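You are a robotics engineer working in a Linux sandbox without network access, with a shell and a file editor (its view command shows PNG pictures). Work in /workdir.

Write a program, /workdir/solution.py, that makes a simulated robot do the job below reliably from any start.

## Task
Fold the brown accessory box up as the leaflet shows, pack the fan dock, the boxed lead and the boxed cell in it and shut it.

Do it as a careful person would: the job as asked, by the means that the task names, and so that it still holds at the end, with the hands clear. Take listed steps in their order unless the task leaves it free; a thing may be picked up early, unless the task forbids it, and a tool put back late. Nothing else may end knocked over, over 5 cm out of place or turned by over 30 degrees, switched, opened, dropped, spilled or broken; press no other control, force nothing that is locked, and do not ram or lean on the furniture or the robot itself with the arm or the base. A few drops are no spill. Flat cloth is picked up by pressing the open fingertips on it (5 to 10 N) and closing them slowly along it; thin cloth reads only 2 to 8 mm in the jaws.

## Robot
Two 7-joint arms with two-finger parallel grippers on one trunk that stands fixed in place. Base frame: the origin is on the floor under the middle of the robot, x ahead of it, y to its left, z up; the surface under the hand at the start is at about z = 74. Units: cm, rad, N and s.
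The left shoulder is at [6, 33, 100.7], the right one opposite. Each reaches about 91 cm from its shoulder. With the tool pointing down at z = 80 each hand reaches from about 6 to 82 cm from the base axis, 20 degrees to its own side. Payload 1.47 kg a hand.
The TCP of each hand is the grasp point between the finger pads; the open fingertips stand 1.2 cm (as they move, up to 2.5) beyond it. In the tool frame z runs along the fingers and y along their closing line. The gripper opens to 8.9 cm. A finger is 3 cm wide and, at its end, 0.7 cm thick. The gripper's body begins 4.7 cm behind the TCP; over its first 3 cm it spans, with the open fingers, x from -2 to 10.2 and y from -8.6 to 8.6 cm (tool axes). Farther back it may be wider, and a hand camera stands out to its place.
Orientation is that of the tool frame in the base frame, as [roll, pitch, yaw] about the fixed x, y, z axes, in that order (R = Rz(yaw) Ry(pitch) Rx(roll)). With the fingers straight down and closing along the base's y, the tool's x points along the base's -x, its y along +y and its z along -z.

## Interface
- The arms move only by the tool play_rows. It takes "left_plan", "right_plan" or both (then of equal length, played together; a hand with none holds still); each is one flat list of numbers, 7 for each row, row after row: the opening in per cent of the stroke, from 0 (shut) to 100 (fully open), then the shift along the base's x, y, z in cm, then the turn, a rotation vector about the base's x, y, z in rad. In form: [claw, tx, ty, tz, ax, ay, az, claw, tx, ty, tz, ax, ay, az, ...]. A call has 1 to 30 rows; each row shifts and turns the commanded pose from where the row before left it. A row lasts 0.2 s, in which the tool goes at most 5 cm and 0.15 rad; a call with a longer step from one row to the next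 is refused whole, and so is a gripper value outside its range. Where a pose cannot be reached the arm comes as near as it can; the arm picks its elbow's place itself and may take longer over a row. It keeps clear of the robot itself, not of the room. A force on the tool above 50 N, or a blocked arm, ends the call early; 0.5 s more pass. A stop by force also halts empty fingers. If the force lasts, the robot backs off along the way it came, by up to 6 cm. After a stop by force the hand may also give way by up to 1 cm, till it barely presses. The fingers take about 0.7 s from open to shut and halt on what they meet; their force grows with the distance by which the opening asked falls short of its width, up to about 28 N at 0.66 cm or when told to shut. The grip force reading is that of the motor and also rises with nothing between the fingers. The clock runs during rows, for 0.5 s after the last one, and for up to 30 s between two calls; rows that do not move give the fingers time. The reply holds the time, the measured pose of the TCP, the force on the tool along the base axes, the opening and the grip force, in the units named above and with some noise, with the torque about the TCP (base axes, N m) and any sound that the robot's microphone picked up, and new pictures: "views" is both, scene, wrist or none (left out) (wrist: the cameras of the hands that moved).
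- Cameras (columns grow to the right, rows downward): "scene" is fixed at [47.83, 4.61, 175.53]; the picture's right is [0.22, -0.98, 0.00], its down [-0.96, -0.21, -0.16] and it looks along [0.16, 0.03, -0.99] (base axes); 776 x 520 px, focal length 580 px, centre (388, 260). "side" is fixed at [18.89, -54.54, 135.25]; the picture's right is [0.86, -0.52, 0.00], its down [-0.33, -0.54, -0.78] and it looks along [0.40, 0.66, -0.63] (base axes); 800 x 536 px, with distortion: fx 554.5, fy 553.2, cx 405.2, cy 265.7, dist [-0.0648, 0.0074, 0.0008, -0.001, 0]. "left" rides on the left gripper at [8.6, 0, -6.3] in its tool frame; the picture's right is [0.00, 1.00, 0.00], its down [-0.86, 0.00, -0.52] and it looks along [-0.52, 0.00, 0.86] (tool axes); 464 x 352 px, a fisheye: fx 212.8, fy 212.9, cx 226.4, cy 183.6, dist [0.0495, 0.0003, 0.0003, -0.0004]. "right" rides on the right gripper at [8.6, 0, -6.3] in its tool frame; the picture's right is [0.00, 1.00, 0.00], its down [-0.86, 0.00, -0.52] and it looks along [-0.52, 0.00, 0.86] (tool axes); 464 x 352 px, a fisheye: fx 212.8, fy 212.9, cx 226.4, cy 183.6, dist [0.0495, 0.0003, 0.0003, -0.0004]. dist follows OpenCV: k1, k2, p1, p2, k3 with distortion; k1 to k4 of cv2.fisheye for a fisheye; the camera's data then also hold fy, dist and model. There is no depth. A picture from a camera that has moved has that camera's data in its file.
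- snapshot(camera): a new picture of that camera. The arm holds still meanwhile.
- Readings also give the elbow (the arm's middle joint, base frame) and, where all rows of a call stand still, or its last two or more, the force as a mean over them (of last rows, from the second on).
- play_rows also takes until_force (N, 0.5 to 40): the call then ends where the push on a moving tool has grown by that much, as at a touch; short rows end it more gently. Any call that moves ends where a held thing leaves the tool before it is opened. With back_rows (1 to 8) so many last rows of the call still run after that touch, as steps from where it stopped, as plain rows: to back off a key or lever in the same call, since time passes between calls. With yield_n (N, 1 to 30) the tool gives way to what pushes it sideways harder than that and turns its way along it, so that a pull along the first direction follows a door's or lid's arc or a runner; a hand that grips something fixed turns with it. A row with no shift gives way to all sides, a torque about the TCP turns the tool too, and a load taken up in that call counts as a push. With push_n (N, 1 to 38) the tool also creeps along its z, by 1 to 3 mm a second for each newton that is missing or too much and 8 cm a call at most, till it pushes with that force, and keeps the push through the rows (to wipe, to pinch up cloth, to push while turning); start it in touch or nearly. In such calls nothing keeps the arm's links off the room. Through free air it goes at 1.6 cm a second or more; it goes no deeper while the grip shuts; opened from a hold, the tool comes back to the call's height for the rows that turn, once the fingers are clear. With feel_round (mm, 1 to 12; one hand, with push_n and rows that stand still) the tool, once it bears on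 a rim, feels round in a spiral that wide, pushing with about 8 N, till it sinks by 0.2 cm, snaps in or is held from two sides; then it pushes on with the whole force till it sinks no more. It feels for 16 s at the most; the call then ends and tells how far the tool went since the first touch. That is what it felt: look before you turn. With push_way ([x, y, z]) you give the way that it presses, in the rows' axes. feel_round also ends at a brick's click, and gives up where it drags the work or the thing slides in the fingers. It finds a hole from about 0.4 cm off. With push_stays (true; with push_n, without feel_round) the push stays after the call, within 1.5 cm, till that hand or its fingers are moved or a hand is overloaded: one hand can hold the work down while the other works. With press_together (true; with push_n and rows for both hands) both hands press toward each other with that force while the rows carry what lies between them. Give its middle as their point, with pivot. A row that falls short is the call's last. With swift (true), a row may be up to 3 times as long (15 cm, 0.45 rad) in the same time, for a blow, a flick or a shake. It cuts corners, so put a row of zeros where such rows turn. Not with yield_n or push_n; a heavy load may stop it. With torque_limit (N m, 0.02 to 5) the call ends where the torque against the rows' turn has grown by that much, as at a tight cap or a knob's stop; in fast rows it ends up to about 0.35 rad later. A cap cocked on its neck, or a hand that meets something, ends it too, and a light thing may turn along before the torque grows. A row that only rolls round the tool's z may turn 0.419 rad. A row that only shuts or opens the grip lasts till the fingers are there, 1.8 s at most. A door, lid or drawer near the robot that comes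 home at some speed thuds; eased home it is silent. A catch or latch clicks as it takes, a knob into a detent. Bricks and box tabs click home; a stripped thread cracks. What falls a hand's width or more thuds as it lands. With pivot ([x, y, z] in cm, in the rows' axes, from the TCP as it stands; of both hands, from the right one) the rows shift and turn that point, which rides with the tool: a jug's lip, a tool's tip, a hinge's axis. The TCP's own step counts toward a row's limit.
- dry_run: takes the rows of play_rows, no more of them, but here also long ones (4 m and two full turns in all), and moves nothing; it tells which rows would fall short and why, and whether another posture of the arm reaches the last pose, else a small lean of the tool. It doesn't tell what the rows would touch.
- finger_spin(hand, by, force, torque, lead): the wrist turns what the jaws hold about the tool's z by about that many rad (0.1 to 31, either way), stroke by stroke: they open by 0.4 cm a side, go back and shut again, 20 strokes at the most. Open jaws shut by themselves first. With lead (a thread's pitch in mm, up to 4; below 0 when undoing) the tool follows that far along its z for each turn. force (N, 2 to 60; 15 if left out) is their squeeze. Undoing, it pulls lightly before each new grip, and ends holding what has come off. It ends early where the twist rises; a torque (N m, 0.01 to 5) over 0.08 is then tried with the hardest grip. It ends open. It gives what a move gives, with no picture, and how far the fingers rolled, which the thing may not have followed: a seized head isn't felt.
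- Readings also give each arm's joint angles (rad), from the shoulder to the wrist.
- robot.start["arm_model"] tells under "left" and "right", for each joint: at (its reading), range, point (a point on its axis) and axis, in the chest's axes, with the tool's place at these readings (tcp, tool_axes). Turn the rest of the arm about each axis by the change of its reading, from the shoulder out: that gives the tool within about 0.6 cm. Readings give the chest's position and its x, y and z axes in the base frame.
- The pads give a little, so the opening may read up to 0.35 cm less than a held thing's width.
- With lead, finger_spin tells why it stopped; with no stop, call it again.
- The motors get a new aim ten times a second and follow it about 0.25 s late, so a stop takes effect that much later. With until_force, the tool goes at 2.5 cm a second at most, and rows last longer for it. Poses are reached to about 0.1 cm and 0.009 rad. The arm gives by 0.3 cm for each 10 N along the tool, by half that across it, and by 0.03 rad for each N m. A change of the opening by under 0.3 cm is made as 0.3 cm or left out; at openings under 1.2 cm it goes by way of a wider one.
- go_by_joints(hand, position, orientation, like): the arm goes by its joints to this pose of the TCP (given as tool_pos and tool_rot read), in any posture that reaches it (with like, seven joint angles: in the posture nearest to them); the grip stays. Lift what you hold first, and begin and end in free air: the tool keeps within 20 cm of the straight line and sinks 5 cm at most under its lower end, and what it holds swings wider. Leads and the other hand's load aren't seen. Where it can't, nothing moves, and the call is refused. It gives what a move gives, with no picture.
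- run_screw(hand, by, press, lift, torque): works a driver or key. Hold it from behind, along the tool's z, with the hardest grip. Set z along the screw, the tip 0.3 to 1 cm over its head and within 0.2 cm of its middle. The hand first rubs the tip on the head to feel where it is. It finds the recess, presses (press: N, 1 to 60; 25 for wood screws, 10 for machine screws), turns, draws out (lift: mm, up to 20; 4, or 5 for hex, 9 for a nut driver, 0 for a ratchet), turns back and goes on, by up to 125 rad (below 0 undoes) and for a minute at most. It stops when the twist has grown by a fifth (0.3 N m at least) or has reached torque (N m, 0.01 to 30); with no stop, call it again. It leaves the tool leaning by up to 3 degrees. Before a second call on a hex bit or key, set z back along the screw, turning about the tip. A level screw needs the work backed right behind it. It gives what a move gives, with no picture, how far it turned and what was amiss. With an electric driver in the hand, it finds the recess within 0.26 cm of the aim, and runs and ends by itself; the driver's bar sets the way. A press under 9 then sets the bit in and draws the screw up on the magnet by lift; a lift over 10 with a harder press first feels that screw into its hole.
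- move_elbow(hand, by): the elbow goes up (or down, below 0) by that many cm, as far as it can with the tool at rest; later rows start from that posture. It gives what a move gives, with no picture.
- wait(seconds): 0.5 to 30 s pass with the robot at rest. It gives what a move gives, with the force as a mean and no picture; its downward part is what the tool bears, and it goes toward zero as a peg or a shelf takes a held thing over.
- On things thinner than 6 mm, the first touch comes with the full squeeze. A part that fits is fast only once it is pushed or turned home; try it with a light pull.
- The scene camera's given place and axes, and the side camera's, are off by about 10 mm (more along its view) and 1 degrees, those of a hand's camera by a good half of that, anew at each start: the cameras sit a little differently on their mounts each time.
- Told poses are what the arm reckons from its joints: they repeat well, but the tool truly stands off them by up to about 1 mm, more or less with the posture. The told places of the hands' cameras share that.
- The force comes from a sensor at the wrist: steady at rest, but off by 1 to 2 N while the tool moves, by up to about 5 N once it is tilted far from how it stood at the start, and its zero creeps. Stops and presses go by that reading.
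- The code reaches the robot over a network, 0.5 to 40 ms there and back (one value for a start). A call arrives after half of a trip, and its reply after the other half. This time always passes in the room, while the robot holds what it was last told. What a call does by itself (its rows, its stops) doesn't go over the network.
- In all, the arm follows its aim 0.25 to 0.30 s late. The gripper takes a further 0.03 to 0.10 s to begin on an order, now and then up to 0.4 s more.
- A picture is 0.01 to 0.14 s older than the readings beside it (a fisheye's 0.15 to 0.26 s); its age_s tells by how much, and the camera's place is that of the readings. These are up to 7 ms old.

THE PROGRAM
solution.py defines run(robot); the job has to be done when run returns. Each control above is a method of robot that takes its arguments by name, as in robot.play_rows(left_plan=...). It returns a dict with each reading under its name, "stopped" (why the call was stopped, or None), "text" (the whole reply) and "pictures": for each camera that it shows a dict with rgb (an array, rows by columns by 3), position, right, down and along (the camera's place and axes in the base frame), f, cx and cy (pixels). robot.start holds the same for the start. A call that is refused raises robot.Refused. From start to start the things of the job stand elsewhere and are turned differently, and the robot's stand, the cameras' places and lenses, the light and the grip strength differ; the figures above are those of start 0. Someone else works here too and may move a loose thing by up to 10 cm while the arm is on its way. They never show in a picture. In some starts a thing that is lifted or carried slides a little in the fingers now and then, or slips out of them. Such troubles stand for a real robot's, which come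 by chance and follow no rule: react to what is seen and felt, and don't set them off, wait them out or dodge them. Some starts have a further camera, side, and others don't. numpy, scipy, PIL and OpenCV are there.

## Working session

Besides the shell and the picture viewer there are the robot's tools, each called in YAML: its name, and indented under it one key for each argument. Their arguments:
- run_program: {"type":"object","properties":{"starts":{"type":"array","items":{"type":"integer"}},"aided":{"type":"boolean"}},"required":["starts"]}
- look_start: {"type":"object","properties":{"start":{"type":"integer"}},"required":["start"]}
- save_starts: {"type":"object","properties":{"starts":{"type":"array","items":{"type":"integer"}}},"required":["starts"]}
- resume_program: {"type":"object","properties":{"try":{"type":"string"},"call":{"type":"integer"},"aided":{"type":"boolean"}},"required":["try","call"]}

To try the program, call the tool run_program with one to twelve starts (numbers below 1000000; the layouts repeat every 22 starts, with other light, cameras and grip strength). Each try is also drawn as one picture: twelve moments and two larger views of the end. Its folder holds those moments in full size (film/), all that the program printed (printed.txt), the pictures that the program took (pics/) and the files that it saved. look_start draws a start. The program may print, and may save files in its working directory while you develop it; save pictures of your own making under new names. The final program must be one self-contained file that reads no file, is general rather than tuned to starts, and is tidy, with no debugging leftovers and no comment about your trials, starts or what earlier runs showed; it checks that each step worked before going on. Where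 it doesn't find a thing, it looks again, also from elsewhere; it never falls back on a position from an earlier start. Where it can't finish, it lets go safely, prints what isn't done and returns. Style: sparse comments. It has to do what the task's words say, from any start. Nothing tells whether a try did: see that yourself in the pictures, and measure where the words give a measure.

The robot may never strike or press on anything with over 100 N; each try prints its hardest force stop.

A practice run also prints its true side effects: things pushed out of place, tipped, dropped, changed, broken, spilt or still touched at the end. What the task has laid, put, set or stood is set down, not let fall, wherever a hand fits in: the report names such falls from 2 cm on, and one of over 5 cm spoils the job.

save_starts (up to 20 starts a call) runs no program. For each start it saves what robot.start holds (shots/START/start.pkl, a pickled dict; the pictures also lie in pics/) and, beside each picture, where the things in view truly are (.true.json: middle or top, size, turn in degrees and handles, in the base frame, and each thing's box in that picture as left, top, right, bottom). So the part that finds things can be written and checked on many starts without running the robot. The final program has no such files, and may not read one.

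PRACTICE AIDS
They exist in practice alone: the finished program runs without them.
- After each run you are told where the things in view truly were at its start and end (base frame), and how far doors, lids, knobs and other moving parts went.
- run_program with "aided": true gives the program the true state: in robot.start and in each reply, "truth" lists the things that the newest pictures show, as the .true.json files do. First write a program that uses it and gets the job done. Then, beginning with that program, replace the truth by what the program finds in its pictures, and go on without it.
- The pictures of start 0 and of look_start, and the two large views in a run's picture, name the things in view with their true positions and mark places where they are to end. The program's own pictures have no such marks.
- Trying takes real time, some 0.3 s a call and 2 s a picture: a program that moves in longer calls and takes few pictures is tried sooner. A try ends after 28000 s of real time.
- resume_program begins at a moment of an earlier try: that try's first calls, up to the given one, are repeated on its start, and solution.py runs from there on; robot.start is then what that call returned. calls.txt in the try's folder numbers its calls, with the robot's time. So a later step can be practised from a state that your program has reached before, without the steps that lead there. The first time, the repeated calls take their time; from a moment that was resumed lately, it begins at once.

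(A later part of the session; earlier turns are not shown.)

run_program:
  starts: [314,315,316,317,318,319]

```text
start 314: the program ran to its end; ended at 965 s after 602 calls; force stops 0; side effects: none; picture: runs/104_start314/film.png
truly, at the start (base frame, cm): brown accessory box middle [52.9, 2.4, 74.1], turned -177.0 degrees; fan dock middle [61.7, 37.5, 75.0], turned 128.0 degrees; brown accessory box inside top [52.9, 2.2, 74.3], turned -177.0 degrees; boxed lead middle [44.6, 30.1, 74.9], turned 170.0 degrees; boxed cell middle [63.6, -37.1, 75.0], turned 110.0 degrees; brown accessory box right front ear middle [40.2, 12.5, 74.1], turned to -0.0 degrees (shut 90.0, open 0.0); brown accessory box right back ear middle [41.3, -8.8, 74.1], turned to 0.0 degrees (shut 90.0, open 0.0); brown accessory box inner wall middle [52.0, 18.5, 74.1], turned to -0.0 degrees (shut 90.0, open 0.0); brown accessory box wall top middle [52.2, 15.8, 74.1], turned to -0.0 degrees (shut 90.0, open 0.0); brown accessory box front wall middle [52.3, 13.0, 74.1], turned to -0.0 degrees (shut 90.0, open 0.0); brown accessory box right side middle [40.8, 1.8, 74.1], turned to 0.0 degrees (shut 90.0, open 0.0); brown accessory box right lid wing middle [42.9, -19.2, 74.1], turned to 0.0 degrees (shut 90.0, open 0.0); brown accessory box back wall middle [53.4, -8.2, 74.1], turned to -0.0 degrees (shut 90.0, open 0.0); brown accessory box lid middle [53.9, -18.3, 74.1], turned to 0.0 degrees (shut 90.0, open 0.0); brown accessory box left front ear middle [64.4, 13.7, 74.1], turned to -0.0 degrees (shut 90.0, open 0.0); brown accessory box lid flap middle [54.4, -28.0, 74.1], turned to 0.0 degrees (shut 90.0, open 0.0)
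truly, at the end (base frame, cm): brown accessory box middle [53.6, 5.8, 74.1], turned -180.0 degrees; fan dock middle [58.3, 5.8, 75.3], turned 90.0 degrees; brown accessory box inside top [53.6, 5.7, 74.3], turned -180.0 degrees; boxed lead middle [50.3, 8.0, 75.2], turned 180.0 degrees; boxed cell middle [50.3, 2.7, 75.3], turned -180.0 degrees; brown accessory box right front ear middle [46.8, 13.6, 76.6], turned to 89.6 degrees (shut 90.0, open 0.0); brown accessory box wall top middle [53.5, 13.7, 79.1], turned to 81.7 degrees (shut 90.0, open 0.0); brown accessory box front wall middle [53.5, 14.0, 76.6], turned to 89.5 degrees (shut 90.0, open 0.0); brown accessory box inner wall middle [53.5, 13.3, 76.7], turned to 97.4 degrees (shut 90.0, open 0.0); brown accessory box lid flap middle [53.5, 12.9, 76.9], turned to 86.7 degrees (shut 90.0, open 0.0); brown accessory box right side middle [43.9, 5.8, 76.6], turned to 89.5 degrees (shut 90.0, open 0.0); brown accessory box right lid wing middle [44.7, 5.4, 77.1], turned to 99.1 degrees (shut 90.0, open 0.0); brown accessory box lid middle [53.6, 5.1, 79.0], turned to 93.0 degrees (shut 90.0, open 0.0); brown accessory box right back ear middle [46.7, -2.0, 76.6], turned to 90.5 degrees (shut 90.0, open 0.0); brown accessory box back wall middle [53.6, -2.4, 76.6], turned to 87.6 degrees (shut 90.0, open 0.0); brown accessory box left lid wing middle [62.5, 5.5, 77.1], turned to 99.1 degrees (shut 90.0, open 0.0)
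truly, parts that move: brown accessory box right front ear turns from 90 (shut) to 0 (open) degrees: -0 at the start, -5.7 to 134.3 on the way, 89.6 at the end; brown accessory box right back ear turns from 90 (shut) to 0 (open) degrees: 0 at the start, -5.7 to 156.2 on the way, 90.5 at the end; brown accessory box inner wall turns from 90 (shut) to 0 (open) degrees: -0 at the start, -0 to 108.3 on the way, 97.4 at the end; brown accessory box wall top turns from 90 (shut) to 0 (open) degrees: -0 at the start, -0 to 126.1 on the way, 81.7 at the end; brown accessory box front wall turns from 90 (shut) to 0 (open) degrees: -0 at the start, -0 to 91.3 on the way, 89.5 at the end; brown accessory box right side turns from 90 (shut) to 0 (open) degrees: 0 at the start, 0 to 137.3 on the way, 89.5 at the end; brown accessory box right lid wing turns from 90 (shut) to 0 (open) degrees: 0 at the start, 0 to 166.7 on the way, 99.1 at the end; brown accessory box back wall turns from 90 (shut) to 0 (open) degrees: -0 at the start, -0.2 to 90.6 on the way, 87.6 at the end
The box is folded, packed and shut.

start 315: the program ran to its end; ended at 935 s after 590 calls; force stops 0; side effects: none; picture: runs/104_start315/film.png
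truly, at the start (base frame, cm): brown accessory box middle [65.7, 1.2, 74.1], turned 150.0 degrees; fan dock middle [76.1, 38.4, 75.0], turned -56.0 degrees; brown accessory box inside top [65.7, 1.0, 74.3], turned 150.0 degrees; boxed lead middle [65.8, 33.1, 74.9], turned -129.0 degrees; boxed cell middle [51.1, -45.5, 75.0], turned -28.0 degrees; brown accessory box lid middle [55.4, -16.8, 74.1], turned to 0.0 degrees (shut 90.0, open 0.0); brown accessory box lid flap middle [50.6, -25.2, 74.1], turned to 0.0 degrees (shut 90.0, open 0.0); brown accessory box left lid wing middle [64.9, -22.6, 74.1], turned to 0.0 degrees (shut 90.0, open 0.0); brown accessory box right lid wing middle [45.7, -11.6, 74.1], turned to 0.0 degrees (shut 90.0, open 0.0); brown accessory box back wall middle [60.5, -8.1, 74.1], turned to -0.0 degrees (shut 90.0, open 0.0); brown accessory box left back ear middle [71.0, -14.0, 74.1], turned to 0.0 degrees (shut 90.0, open 0.0); brown accessory box right back ear middle [50.0, -2.0, 74.1], turned to 0.0 degrees (shut 90.0, open 0.0); brown accessory box left side middle [76.3, -4.9, 74.1], turned to 0.0 degrees (shut 90.0, open 0.0); brown accessory box right side middle [55.2, 7.2, 74.1], turned to 0.0 degrees (shut 90.0, open 0.0); brown accessory box right front ear middle [60.6, 16.5, 74.1], turned to -0.0 degrees (shut 90.0, open 0.0); brown accessory box front wall middle [71.0, 10.4, 74.1], turned to -0.0 degrees (shut 90.0, open 0.0)
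truly, at the end (base frame, cm): brown accessory box middle [53.6, 6.0, 74.1], turned -179.0 degrees; fan dock middle [58.4, 5.9, 75.3], turned -90.0 degrees; brown accessory box inside top [53.6, 5.9, 74.3], turned -179.0 degrees; boxed lead middle [50.6, 8.1, 75.2], turned -180.0 degrees; boxed cell middle [50.5, 2.6, 75.3], turned 0.0 degrees; brown accessory box right front ear middle [46.8, 13.8, 76.6], turned to 89.6 degrees (shut 90.0, open 0.0); brown accessory box wall top middle [53.5, 13.9, 79.1], turned to 81.6 degrees (shut 90.0, open 0.0); brown accessory box front wall middle [53.5, 14.2, 76.6], turned to 89.5 degrees (shut 90.0, open 0.0); brown accessory box inner wall middle [53.5, 13.5, 76.7], turned to 97.5 degrees (shut 90.0, open 0.0); brown accessory box lid flap middle [53.5, 13.0, 77.0], turned to 87.1 degrees (shut 90.0, open 0.0); brown accessory box left front ear middle [60.3, 14.0, 76.6], turned to 89.6 degrees (shut 90.0, open 0.0); brown accessory box right side middle [44.0, 5.9, 76.6], turned to 89.5 degrees (shut 90.0, open 0.0); brown accessory box right lid wing middle [44.7, 5.5, 77.2], turned to 97.4 degrees (shut 90.0, open 0.0); brown accessory box lid middle [53.6, 5.3, 79.0], turned to 92.6 degrees (shut 90.0, open 0.0); brown accessory box back wall middle [53.7, -2.2, 76.6], turned to 87.5 degrees (shut 90.0, open 0.0); brown accessory box left lid wing middle [62.6, 5.7, 77.2], turned to 97.6 degrees (shut 90.0, open 0.0)
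truly, parts that move: brown accessory box lid turns from 90 (shut) to 0 (open) degrees: 0 at the start, -0.9 to 92.6 on the way, 92.6 at the end; brown accessory box lid flap turns from 90 (shut) to 0 (open) degrees: 0 at the start, -0.1 to 140.5 on the way, 87.1 at the end; brown accessory box left lid wing turns from 90 (shut) to 0 (open) degrees: 0 at the start, 0 to 164.7 on the way, 97.6 at the end; brown accessory box right lid wing turns from 90 (shut) to 0 (open) degrees: 0 at the start, 0 to 164.1 on the way, 97.4 at the end; brown accessory box back wall turns from 90 (shut) to 0 (open) degrees: -0 at the start, -0.2 to 90.6 on the way, 87.5 at the end; brown accessory box left back ear turns from 90 (shut) to 0 (open) degrees: 0 at the start, -3.6 to 155 on the way, 89.4 at the end; brown accessory box right back ear turns from 90 (shut) to 0 (open) degrees: 0 at the start, -9.6 to 156 on the way, 89.4 at the end; brown accessory box left side turns from 90 (shut) to 0 (open) degrees: 0 at the start, 0 to 136.3 on the way, 89.5 at the end
The box is folded, packed and shut.

start 316: the program ran to its end; ended at 961 s after 621 calls; force stops 0; side effects: none; picture: runs/104_start316/film.png
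truly, at the start (base frame, cm): brown accessory box middle [62.6, -5.9, 74.1], turned 158.0 degrees; fan dock middle [73.3, 19.4, 75.0], turned -164.0 degrees; brown accessory box inside top [62.5, -6.0, 74.3], turned 158.0 degrees; boxed lead middle [60.6, 25.2, 74.9], turned 132.0 degrees; boxed cell middle [57.6, -43.3, 75.0], turned 158.0 degrees; brown accessory box right lid wing middle [44.4, -21.2, 74.1], turned to 0.0 degrees (shut 90.0, open 0.0); brown accessory box right back ear middle [47.4, -11.1, 74.1], turned to 0.0 degrees (shut 90.0, open 0.0); brown accessory box lid middle [54.8, -25.1, 74.1], turned to 0.0 degrees (shut 90.0, open 0.0); brown accessory box right front ear middle [55.4, 8.6, 74.1], turned to -0.0 degrees (shut 90.0, open 0.0); brown accessory box lid flap middle [51.2, -34.0, 74.1], turned to 0.0 degrees (shut 90.0, open 0.0); brown accessory box back wall middle [58.6, -15.7, 74.1], turned to -0.0 degrees (shut 90.0, open 0.0); brown accessory box right side middle [51.4, -1.3, 74.1], turned to 0.0 degrees (shut 90.0, open 0.0); brown accessory box left lid wing middle [64.9, -29.5, 74.1], turned to 0.0 degrees (shut 90.0, open 0.0); brown accessory box wall top middle [67.6, 6.6, 74.1], turned to -0.0 degrees (shut 90.0, open 0.0); brown accessory box inner wall middle [68.7, 9.1, 74.1], turned to -0.0 degrees (shut 90.0, open 0.0); brown accessory box front wall middle [66.6, 4.0, 74.1], turned to -0.0 degrees (shut 90.0, open 0.0)
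truly, at the end (base frame, cm): brown accessory box middle [53.5, 5.8, 74.1], turned 180.0 degrees; fan dock middle [58.3, 5.6, 75.3], turned 179.0 degrees; brown accessory box inside top [53.5, 5.6, 74.3], turned 180.0 degrees; boxed lead middle [50.3, 8.0, 75.2], turned -180.0 degrees; boxed cell middle [50.5, 2.6, 75.3], turned 180.0 degrees; brown accessory box right front ear middle [46.7, 13.6, 76.6], turned to 89.6 degrees (shut 90.0, open 0.0); brown accessory box wall top middle [53.5, 13.6, 79.1], turned to 81.4 degrees (shut 90.0, open 0.0); brown accessory box front wall middle [53.5, 14.0, 76.6], turned to 89.5 degrees (shut 90.0, open 0.0); brown accessory box inner wall middle [53.5, 13.2, 76.7], turned to 97.6 degrees (shut 90.0, open 0.0); brown accessory box lid flap middle [53.5, 12.8, 76.9], turned to 86.8 degrees (shut 90.0, open 0.0); brown accessory box left front ear middle [60.2, 13.6, 76.6], turned to 89.6 degrees (shut 90.0, open 0.0); brown accessory box right side middle [43.8, 5.8, 76.6], turned to 89.5 degrees (shut 90.0, open 0.0); brown accessory box right lid wing middle [44.5, 5.4, 77.1], turned to 97.1 degrees (shut 90.0, open 0.0); brown accessory box lid middle [53.5, 5.1, 79.0], turned to 93.0 degrees (shut 90.0, open 0.0); brown accessory box right back ear middle [46.6, -2.1, 76.6], turned to 89.4 degrees (shut 90.0, open 0.0); brown accessory box back wall middle [53.5, -2.5, 76.6], turned to 87.5 degrees (shut 90.0, open 0.0)
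truly, parts that move: brown accessory box right lid wing turns from 90 (shut) to 0 (open) degrees: 0 at the start, 0 to 163.4 on the way, 97.1 at the end; brown accessory box right back ear turns from 90 (shut) to 0 (open) degrees: 0 at the start, -5.3 to 156.5 on the way, 89.4 at the end; brown accessory box lid turns from 90 (shut) to 0 (open) degrees: 0 at the start, -0.5 to 93 on the way, 93 at the end; brown accessory box right front ear turns from 90 (shut) to 0 (open) degrees: -0 at the start, -5.3 to 135.9 on the way, 89.6 at the end; brown accessory box lid flap turns from 90 (shut) to 0 (open) degrees: 0 at the start, 0 to 141.7 on the way, 86.8 at the end; brown accessory box back wall turns from 90 (shut) to 0 (open) degrees: -0 at the start, -0.2 to 90.6 on the way, 87.5 at the end; brown accessory box right side turns from 90 (shut) to 0 (open) degrees: 0 at the start, 0 to 137.1 on the way, 89.5 at the end; brown accessory box left lid wing turns from 90 (shut) to 0 (open) degrees: 0 at the start, 0 to 164.4 on the way, 97.2 at the end
The box is folded, packed and shut.

start 317: the program ran to its end; ended at 1050 s after 648 calls; force stops 0; side effects: none; picture: runs/104_start317/film.png
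truly, at the start (base frame, cm): brown accessory box middle [57.1, -2.6, 74.1], turned -156.0 degrees; fan dock middle [77.0, 12.2, 75.0], turned -94.0 degrees; brown accessory box inside top [57.2, -2.8, 74.3], turned -156.0 degrees; boxed lead middle [68.4, 21.2, 74.9], turned 92.0 degrees; boxed cell middle [82.4, -46.3, 75.0], turned 103.0 degrees; brown accessory box right lid wing middle [55.7, -26.4, 74.1], turned to 0.0 degrees (shut 90.0, open 0.0); brown accessory box right back ear middle [50.5, -17.2, 74.1], turned to 0.0 degrees (shut 90.0, open 0.0); brown accessory box lid middle [65.7, -21.5, 74.1], turned to 0.0 degrees (shut 90.0, open 0.0); brown accessory box back wall middle [61.5, -12.3, 74.1], turned to -0.0 degrees (shut 90.0, open 0.0); brown accessory box lid flap middle [69.7, -30.3, 74.1], turned to 0.0 degrees (shut 90.0, open 0.0); brown accessory box right side middle [46.1, -7.6, 74.1], turned to 0.0 degrees (shut 90.0, open 0.0); brown accessory box left lid wing middle [75.9, -17.2, 74.1], turned to 0.0 degrees (shut 90.0, open 0.0); brown accessory box left back ear middle [72.5, -7.2, 74.1], turned to 0.0 degrees (shut 90.0, open 0.0); brown accessory box left side middle [68.2, 2.4, 74.1], turned to 0.0 degrees (shut 90.0, open 0.0); brown accessory box right front ear middle [41.7, 2.2, 74.1], turned to -0.0 degrees (shut 90.0, open 0.0); brown accessory box front wall middle [52.7, 7.1, 74.1], turned to -0.0 degrees (shut 90.0, open 0.0)
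truly, at the end (base frame, cm): brown accessory box middle [52.7, 5.7, 74.1], turned -180.0 degrees; brown accessory box inside top [52.7, 5.5, 74.3], turned -180.0 degrees; boxed cell middle [49.9, 2.8, 75.3], turned 180.0 degrees; brown accessory box wall top middle [52.7, 13.5, 79.1], turned to 80.9 degrees (shut 90.0, open 0.0); brown accessory box front wall middle [52.7, 13.8, 76.6], turned to 89.5 degrees (shut 90.0, open 0.0); brown accessory box inner wall middle [52.7, 13.1, 76.7], turned to 98.1 degrees (shut 90.0, open 0.0); brown accessory box lid flap middle [52.7, 12.7, 77.0], turned to 87.2 degrees (shut 90.0, open 0.0); brown accessory box left front ear middle [59.4, 13.5, 76.6], turned to 89.6 degrees (shut 90.0, open 0.0); brown accessory box right side middle [43.1, 5.6, 76.6], turned to 89.5 degrees (shut 90.0, open 0.0); brown accessory box right lid wing middle [43.7, 5.2, 77.2], turned to 95.4 degrees (shut 90.0, open 0.0); brown accessory box lid middle [52.7, 5.0, 79.0], turned to 92.5 degrees (shut 90.0, open 0.0); brown accessory box right back ear middle [45.9, -2.2, 76.6], turned to 90.3 degrees (shut 90.0, open 0.0); brown accessory box back wall middle [52.8, -2.6, 76.6], turned to 87.5 degrees (shut 90.0, open 0.0); brown accessory box left lid wing middle [61.7, 5.3, 77.2], turned to 98.0 degrees (shut 90.0, open 0.0); brown accessory box left side middle [62.4, 5.7, 76.6], turned to 89.6 degrees (shut 90.0, open 0.0); brown accessory box left back ear middle [59.7, -2.1, 76.6], turned to 90.2 degrees (shut 90.0, open 0.0)
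truly, parts that move: brown accessory box right lid wing turns from 90 (shut) to 0 (open) degrees: 0 at the start, 0 to 160.7 on the way, 95.4 at the end; brown accessory box right back ear turns from 90 (shut) to 0 (open) degrees: 0 at the start, -2.1 to 157.1 on the way, 90.3 at the end; brown accessory box lid turns from 90 (shut) to 0 (open) degrees: 0 at the start, -0.6 to 92.5 on the way, 92.5 at the end; brown accessory box back wall turns from 90 (shut) to 0 (open) degrees: -0 at the start, -0.2 to 90.6 on the way, 87.5 at the end; brown accessory box lid flap turns from 90 (shut) to 0 (open) degrees: 0 at the start, 0 to 141.4 on the way, 87.2 at the end; brown accessory box right side turns from 90 (shut) to 0 (open) degrees: 0 at the start, 0 to 135.4 on the way, 89.5 at the end; brown accessory box left lid wing turns from 90 (shut) to 0 (open) degrees: 0 at the start, 0 to 165.1 on the way, 98 at the end; brown accessory box left back ear turns from 90 (shut) to 0 (open) degrees: 0 at the start, -1.3 to 158.3 on the way, 90.2 at the end
The box is folded, packed and shut.

start 318: the program ran to its end; ended at 994 s after 620 calls; force stops 0; side effects: none; picture: runs/104_start318/film.png
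truly, at the start (base frame, cm): brown accessory box middle [53.2, 15.7, 74.1], turned 157.0 degrees; fan dock middle [49.6, 37.2, 75.0], turned -28.0 degrees; brown accessory box inside top [53.2, 15.5, 74.3], turned 157.0 degrees; boxed lead middle [49.6, 47.5, 74.9], turned 10.0 degrees; boxed cell middle [54.0, -35.3, 75.0], turned 10.0 degrees; brown accessory box right front ear middle [46.3, 30.3, 74.1], turned to -0.0 degrees (shut 90.0, open 0.0); brown accessory box inner wall middle [59.6, 30.5, 74.1], turned to -0.0 degrees (shut 90.0, open 0.0); brown accessory box wall top middle [58.5, 28.0, 74.1], turned to -0.0 degrees (shut 90.0, open 0.0); brown accessory box front wall middle [57.4, 25.5, 74.1], turned to -0.0 degrees (shut 90.0, open 0.0); brown accessory box right side middle [42.1, 20.4, 74.1], turned to 0.0 degrees (shut 90.0, open 0.0); brown accessory box lid middle [45.1, -3.4, 74.1], turned to -0.0 degrees (shut 90.0, open 0.0); brown accessory box back wall middle [49.1, 5.9, 74.1], turned to -0.0 degrees (shut 90.0, open 0.0); brown accessory box left lid wing middle [55.2, -8.0, 74.1], turned to 0.0 degrees (shut 90.0, open 0.0); brown accessory box right lid wing middle [34.8, 0.6, 74.1], turned to 0.0 degrees (shut 90.0, open 0.0); brown accessory box left front ear middle [68.6, 20.8, 74.1], turned to -0.0 degrees (shut 90.0, open 0.0); brown accessory box lid flap middle [41.4, -12.3, 74.1], turned to 0.0 degrees (shut 90.0, open 0.0)
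truly, at the end (base frame, cm): brown accessory box middle [51.2, 6.0, 74.1], turned 180.0 degrees; fan dock middle [56.0, 5.7, 75.3], turned -1.0 degrees; brown accessory box inside top [51.2, 5.8, 74.3], turned 180.0 degrees; boxed lead middle [48.0, 8.3, 75.2], turned 0.0 degrees; boxed cell middle [47.9, 3.0, 75.3], turned 0.0 degrees; brown accessory box wall top middle [51.3, 13.8, 79.1], turned to 81.3 degrees (shut 90.0, open 0.0); brown accessory box right front ear middle [44.5, 13.8, 76.6], turned to 89.6 degrees (shut 90.0, open 0.0); brown accessory box front wall middle [51.3, 14.2, 76.6], turned to 89.5 degrees (shut 90.0, open 0.0); brown accessory box inner wall middle [51.3, 13.4, 76.7], turned to 97.7 degrees (shut 90.0, open 0.0); brown accessory box lid flap middle [51.3, 13.0, 77.1], turned to 87.3 degrees (shut 90.0, open 0.0); brown accessory box left front ear middle [58.0, 13.8, 76.6], turned to 89.6 degrees (shut 90.0, open 0.0); brown accessory box right lid wing middle [42.3, 5.6, 77.2], turned to 97.5 degrees (shut 90.0, open 0.0); brown accessory box right side middle [41.6, 6.0, 76.6], turned to 89.5 degrees (shut 90.0, open 0.0); brown accessory box lid middle [51.2, 5.3, 79.1], turned to 92.3 degrees (shut 90.0, open 0.0); brown accessory box right back ear middle [44.3, -1.8, 76.6], turned to 90.6 degrees (shut 90.0, open 0.0); brown accessory box back wall middle [51.2, -2.3, 76.6], turned to 87.5 degrees (shut 90.0, open 0.0)
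truly, parts that move: brown accessory box right front ear turns from 90 (shut) to 0 (open) degrees: -0 at the start, -5.1 to 134.7 on the way, 89.6 at the end; brown accessory box inner wall turns from 90 (shut) to 0 (open) degrees: -0 at the start, -1.5 to 107.1 on the way, 97.7 at the end; brown accessory box wall top turns from 90 (shut) to 0 (open) degrees: -0 at the start, -0 to 126.7 on the way, 81.3 at the end; brown accessory box front wall turns from 90 (shut) to 0 (open) degrees: -0 at the start, -0 to 91.1 on the way, 89.5 at the end; brown accessory box right side turns from 90 (shut) to 0 (open) degrees: 0 at the start, 0 to 137 on the way, 89.5 at the end; brown accessory box lid turns from 90 (shut) to 0 (open) degrees: -0 at the start, -0.4 to 92.3 on the way, 92.3 at the end; brown accessory box back wall turns from 90 (shut) to 0 (open) degrees: -0 at the start, -0.2 to 90.6 on the way, 87.5 at the end; brown accessory box left lid wing turns from 90 (shut) to 0 (open) degrees: 0 at the start, 0 to 163.4 on the way, 97 at the end
The box is folded, packed and shut.

start 319: the program ran to its end; ended at 932 s after 577 calls; force stops 0; side effects: none; picture: runs/104_start319/film.png
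truly, at the start (base frame, cm): brown accessory box middle [51.3, 11.1, 74.1], turned -171.0 degrees; fan dock middle [61.6, 39.8, 75.0], turned -37.0 degrees; brown accessory box inside top [51.3, 10.9, 74.3], turned -171.0 degrees; boxed lead middle [41.6, 34.7, 74.9], turned 26.0 degrees; boxed cell middle [73.6, -28.8, 75.0], turned 151.0 degrees; brown accessory box right back ear middle [41.0, -1.2, 74.1], turned to 0.0 degrees (shut 90.0, open 0.0); brown accessory box right lid wing middle [43.6, -11.4, 74.1], turned to 0.0 degrees (shut 90.0, open 0.0); brown accessory box right front ear middle [37.7, 19.8, 74.1], turned to -0.0 degrees (shut 90.0, open 0.0); brown accessory box right side middle [39.3, 9.2, 74.1], turned to 0.0 degrees (shut 90.0, open 0.0); brown accessory box back wall middle [52.9, 0.6, 74.1], turned to -0.0 degrees (shut 90.0, open 0.0); brown accessory box inner wall middle [48.8, 27.0, 74.1], turned to -0.0 degrees (shut 90.0, open 0.0); brown accessory box wall top middle [49.2, 24.3, 74.1], turned to -0.0 degrees (shut 90.0, open 0.0); brown accessory box front wall middle [49.6, 21.6, 74.1], turned to -0.0 degrees (shut 90.0, open 0.0); brown accessory box lid middle [54.5, -9.4, 74.1], turned to 0.0 degrees (shut 90.0, open 0.0); brown accessory box lid flap middle [56.0, -18.9, 74.1], turned to 0.0 degrees (shut 90.0, open 0.0); brown accessory box left front ear middle [61.6, 23.6, 74.1], turned to -0.0 degrees (shut 90.0, open 0.0)
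truly, at the end (base frame, cm): brown accessory box middle [49.3, 5.8, 74.1], turned -179.0 degrees; fan dock middle [54.0, 5.6, 75.3], turned 0.0 degrees; brown accessory box inside top [49.3, 5.7, 74.3], turned -179.0 degrees; boxed lead middle [45.9, 8.0, 75.2], turned 1.0 degrees; brown accessory box wall top middle [49.1, 13.7, 79.1], turned to 82.0 degrees (shut 90.0, open 0.0); brown accessory box right front ear middle [42.4, 13.5, 76.6], turned to 89.6 degrees (shut 90.0, open 0.0); brown accessory box front wall middle [49.1, 14.0, 76.6], turned to 89.5 degrees (shut 90.0, open 0.0); brown accessory box inner wall middle [49.1, 13.3, 76.7], turned to 97.1 degrees (shut 90.0, open 0.0); brown accessory box lid flap middle [49.1, 12.8, 76.6], turned to 85.8 degrees (shut 90.0, open 0.0); brown accessory box left front ear middle [55.9, 13.8, 76.6], turned to 89.6 degrees (shut 90.0, open 0.0); brown accessory box lid middle [49.3, 5.1, 78.8], turned to 94.0 degrees (shut 90.0, open 0.0); brown accessory box right side middle [39.6, 5.6, 76.6], turned to 89.5 degrees (shut 90.0, open 0.0); brown accessory box right lid wing middle [40.4, 5.2, 77.0], turned to 99.9 degrees (shut 90.0, open 0.0); brown accessory box right back ear middle [42.5, -2.1, 76.6], turned to 90.1 degrees (shut 90.0, open 0.0); brown accessory box back wall middle [49.4, -2.4, 76.6], turned to 87.6 degrees (shut 90.0, open 0.0); brown accessory box left side middle [58.9, 6.0, 76.6], turned to 89.6 degrees (shut 90.0, open 0.0)
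truly, parts that move: brown accessory box right back ear turns from 90 (shut) to 0 (open) degrees: 0 at the start, -4.5 to 155.3 on the way, 90.1 at the end; brown accessory box right lid wing turns from 90 (shut) to 0 (open) degrees: 0 at the start, 0 to 168.1 on the way, 99.9 at the end; brown accessory box right front ear turns from 90 (shut) to 0 (open) degrees: -0 at the start, -4.5 to 135.8 on the way, 89.6 at the end; brown accessory box right side turns from 90 (shut) to 0 (open) degrees: 0 at the start, 0 to 136.7 on the way, 89.5 at the end; brown accessory box back wall turns from 90 (shut) to 0 (open) degrees: -0 at the start, -0.2 to 90.6 on the way, 87.6 at the end; brown accessory box inner wall turns from 90 (shut) to 0 (open) degrees: -0 at the start, -2.9 to 109.1 on the way, 97.1 at the end; brown accessory box wall top turns from 90 (shut) to 0 (open) degrees: -0 at the start, -0 to 126.5 on the way, 82 at the end; brown accessory box front wall turns from 90 (shut) to 0 (open) degrees: -0 at the start, -0 to 90.5 on the way, 89.5 at the end
The box is folded, packed and shut.
```

```bash
cd /workdir && cat dev/endview.py; python3 dev/endview.py 104_start31{4..9}; ls runs/104_start317/film
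```

```text
"""endview.py RUNPREFIX...: scene picture before shutting and at the end, for each folder"""
import sys,glob,cv2,json,numpy as np
rows=[]
for d in sys.argv[1:]:
    fs=sorted(glob.glob('runs/%s/pics/*_scene.png'%d),key=lambda f:int(f.split('/')[-1].split('_')[0]))
    col=[]
    for f in (fs[-3],fs[-1]):
        im=cv2.imread(f)[110:440,190:620]
        cv2.putText(im,d[4:]+' '+f.split('/')[-1][:4],(4,18),0,0.6,(0,255,255),2)
        col.append(im)
    rows.append(np.vstack(col))
while len(rows)%3: rows.append(rows[0]*0)
cv2.imwrite('tmp/m.png',np.vstack([np.hstack(rows[i:i+3]) for i in range(0,len(rows),3)]))
00_0s.png
01_100s.png
02_257s.png
03_400s.png
04_463s.png
05_606s.png
06_745s.png
07_769s.png
08_855s.png
09_907s.png
10_950s.png
11_1050s.png
```

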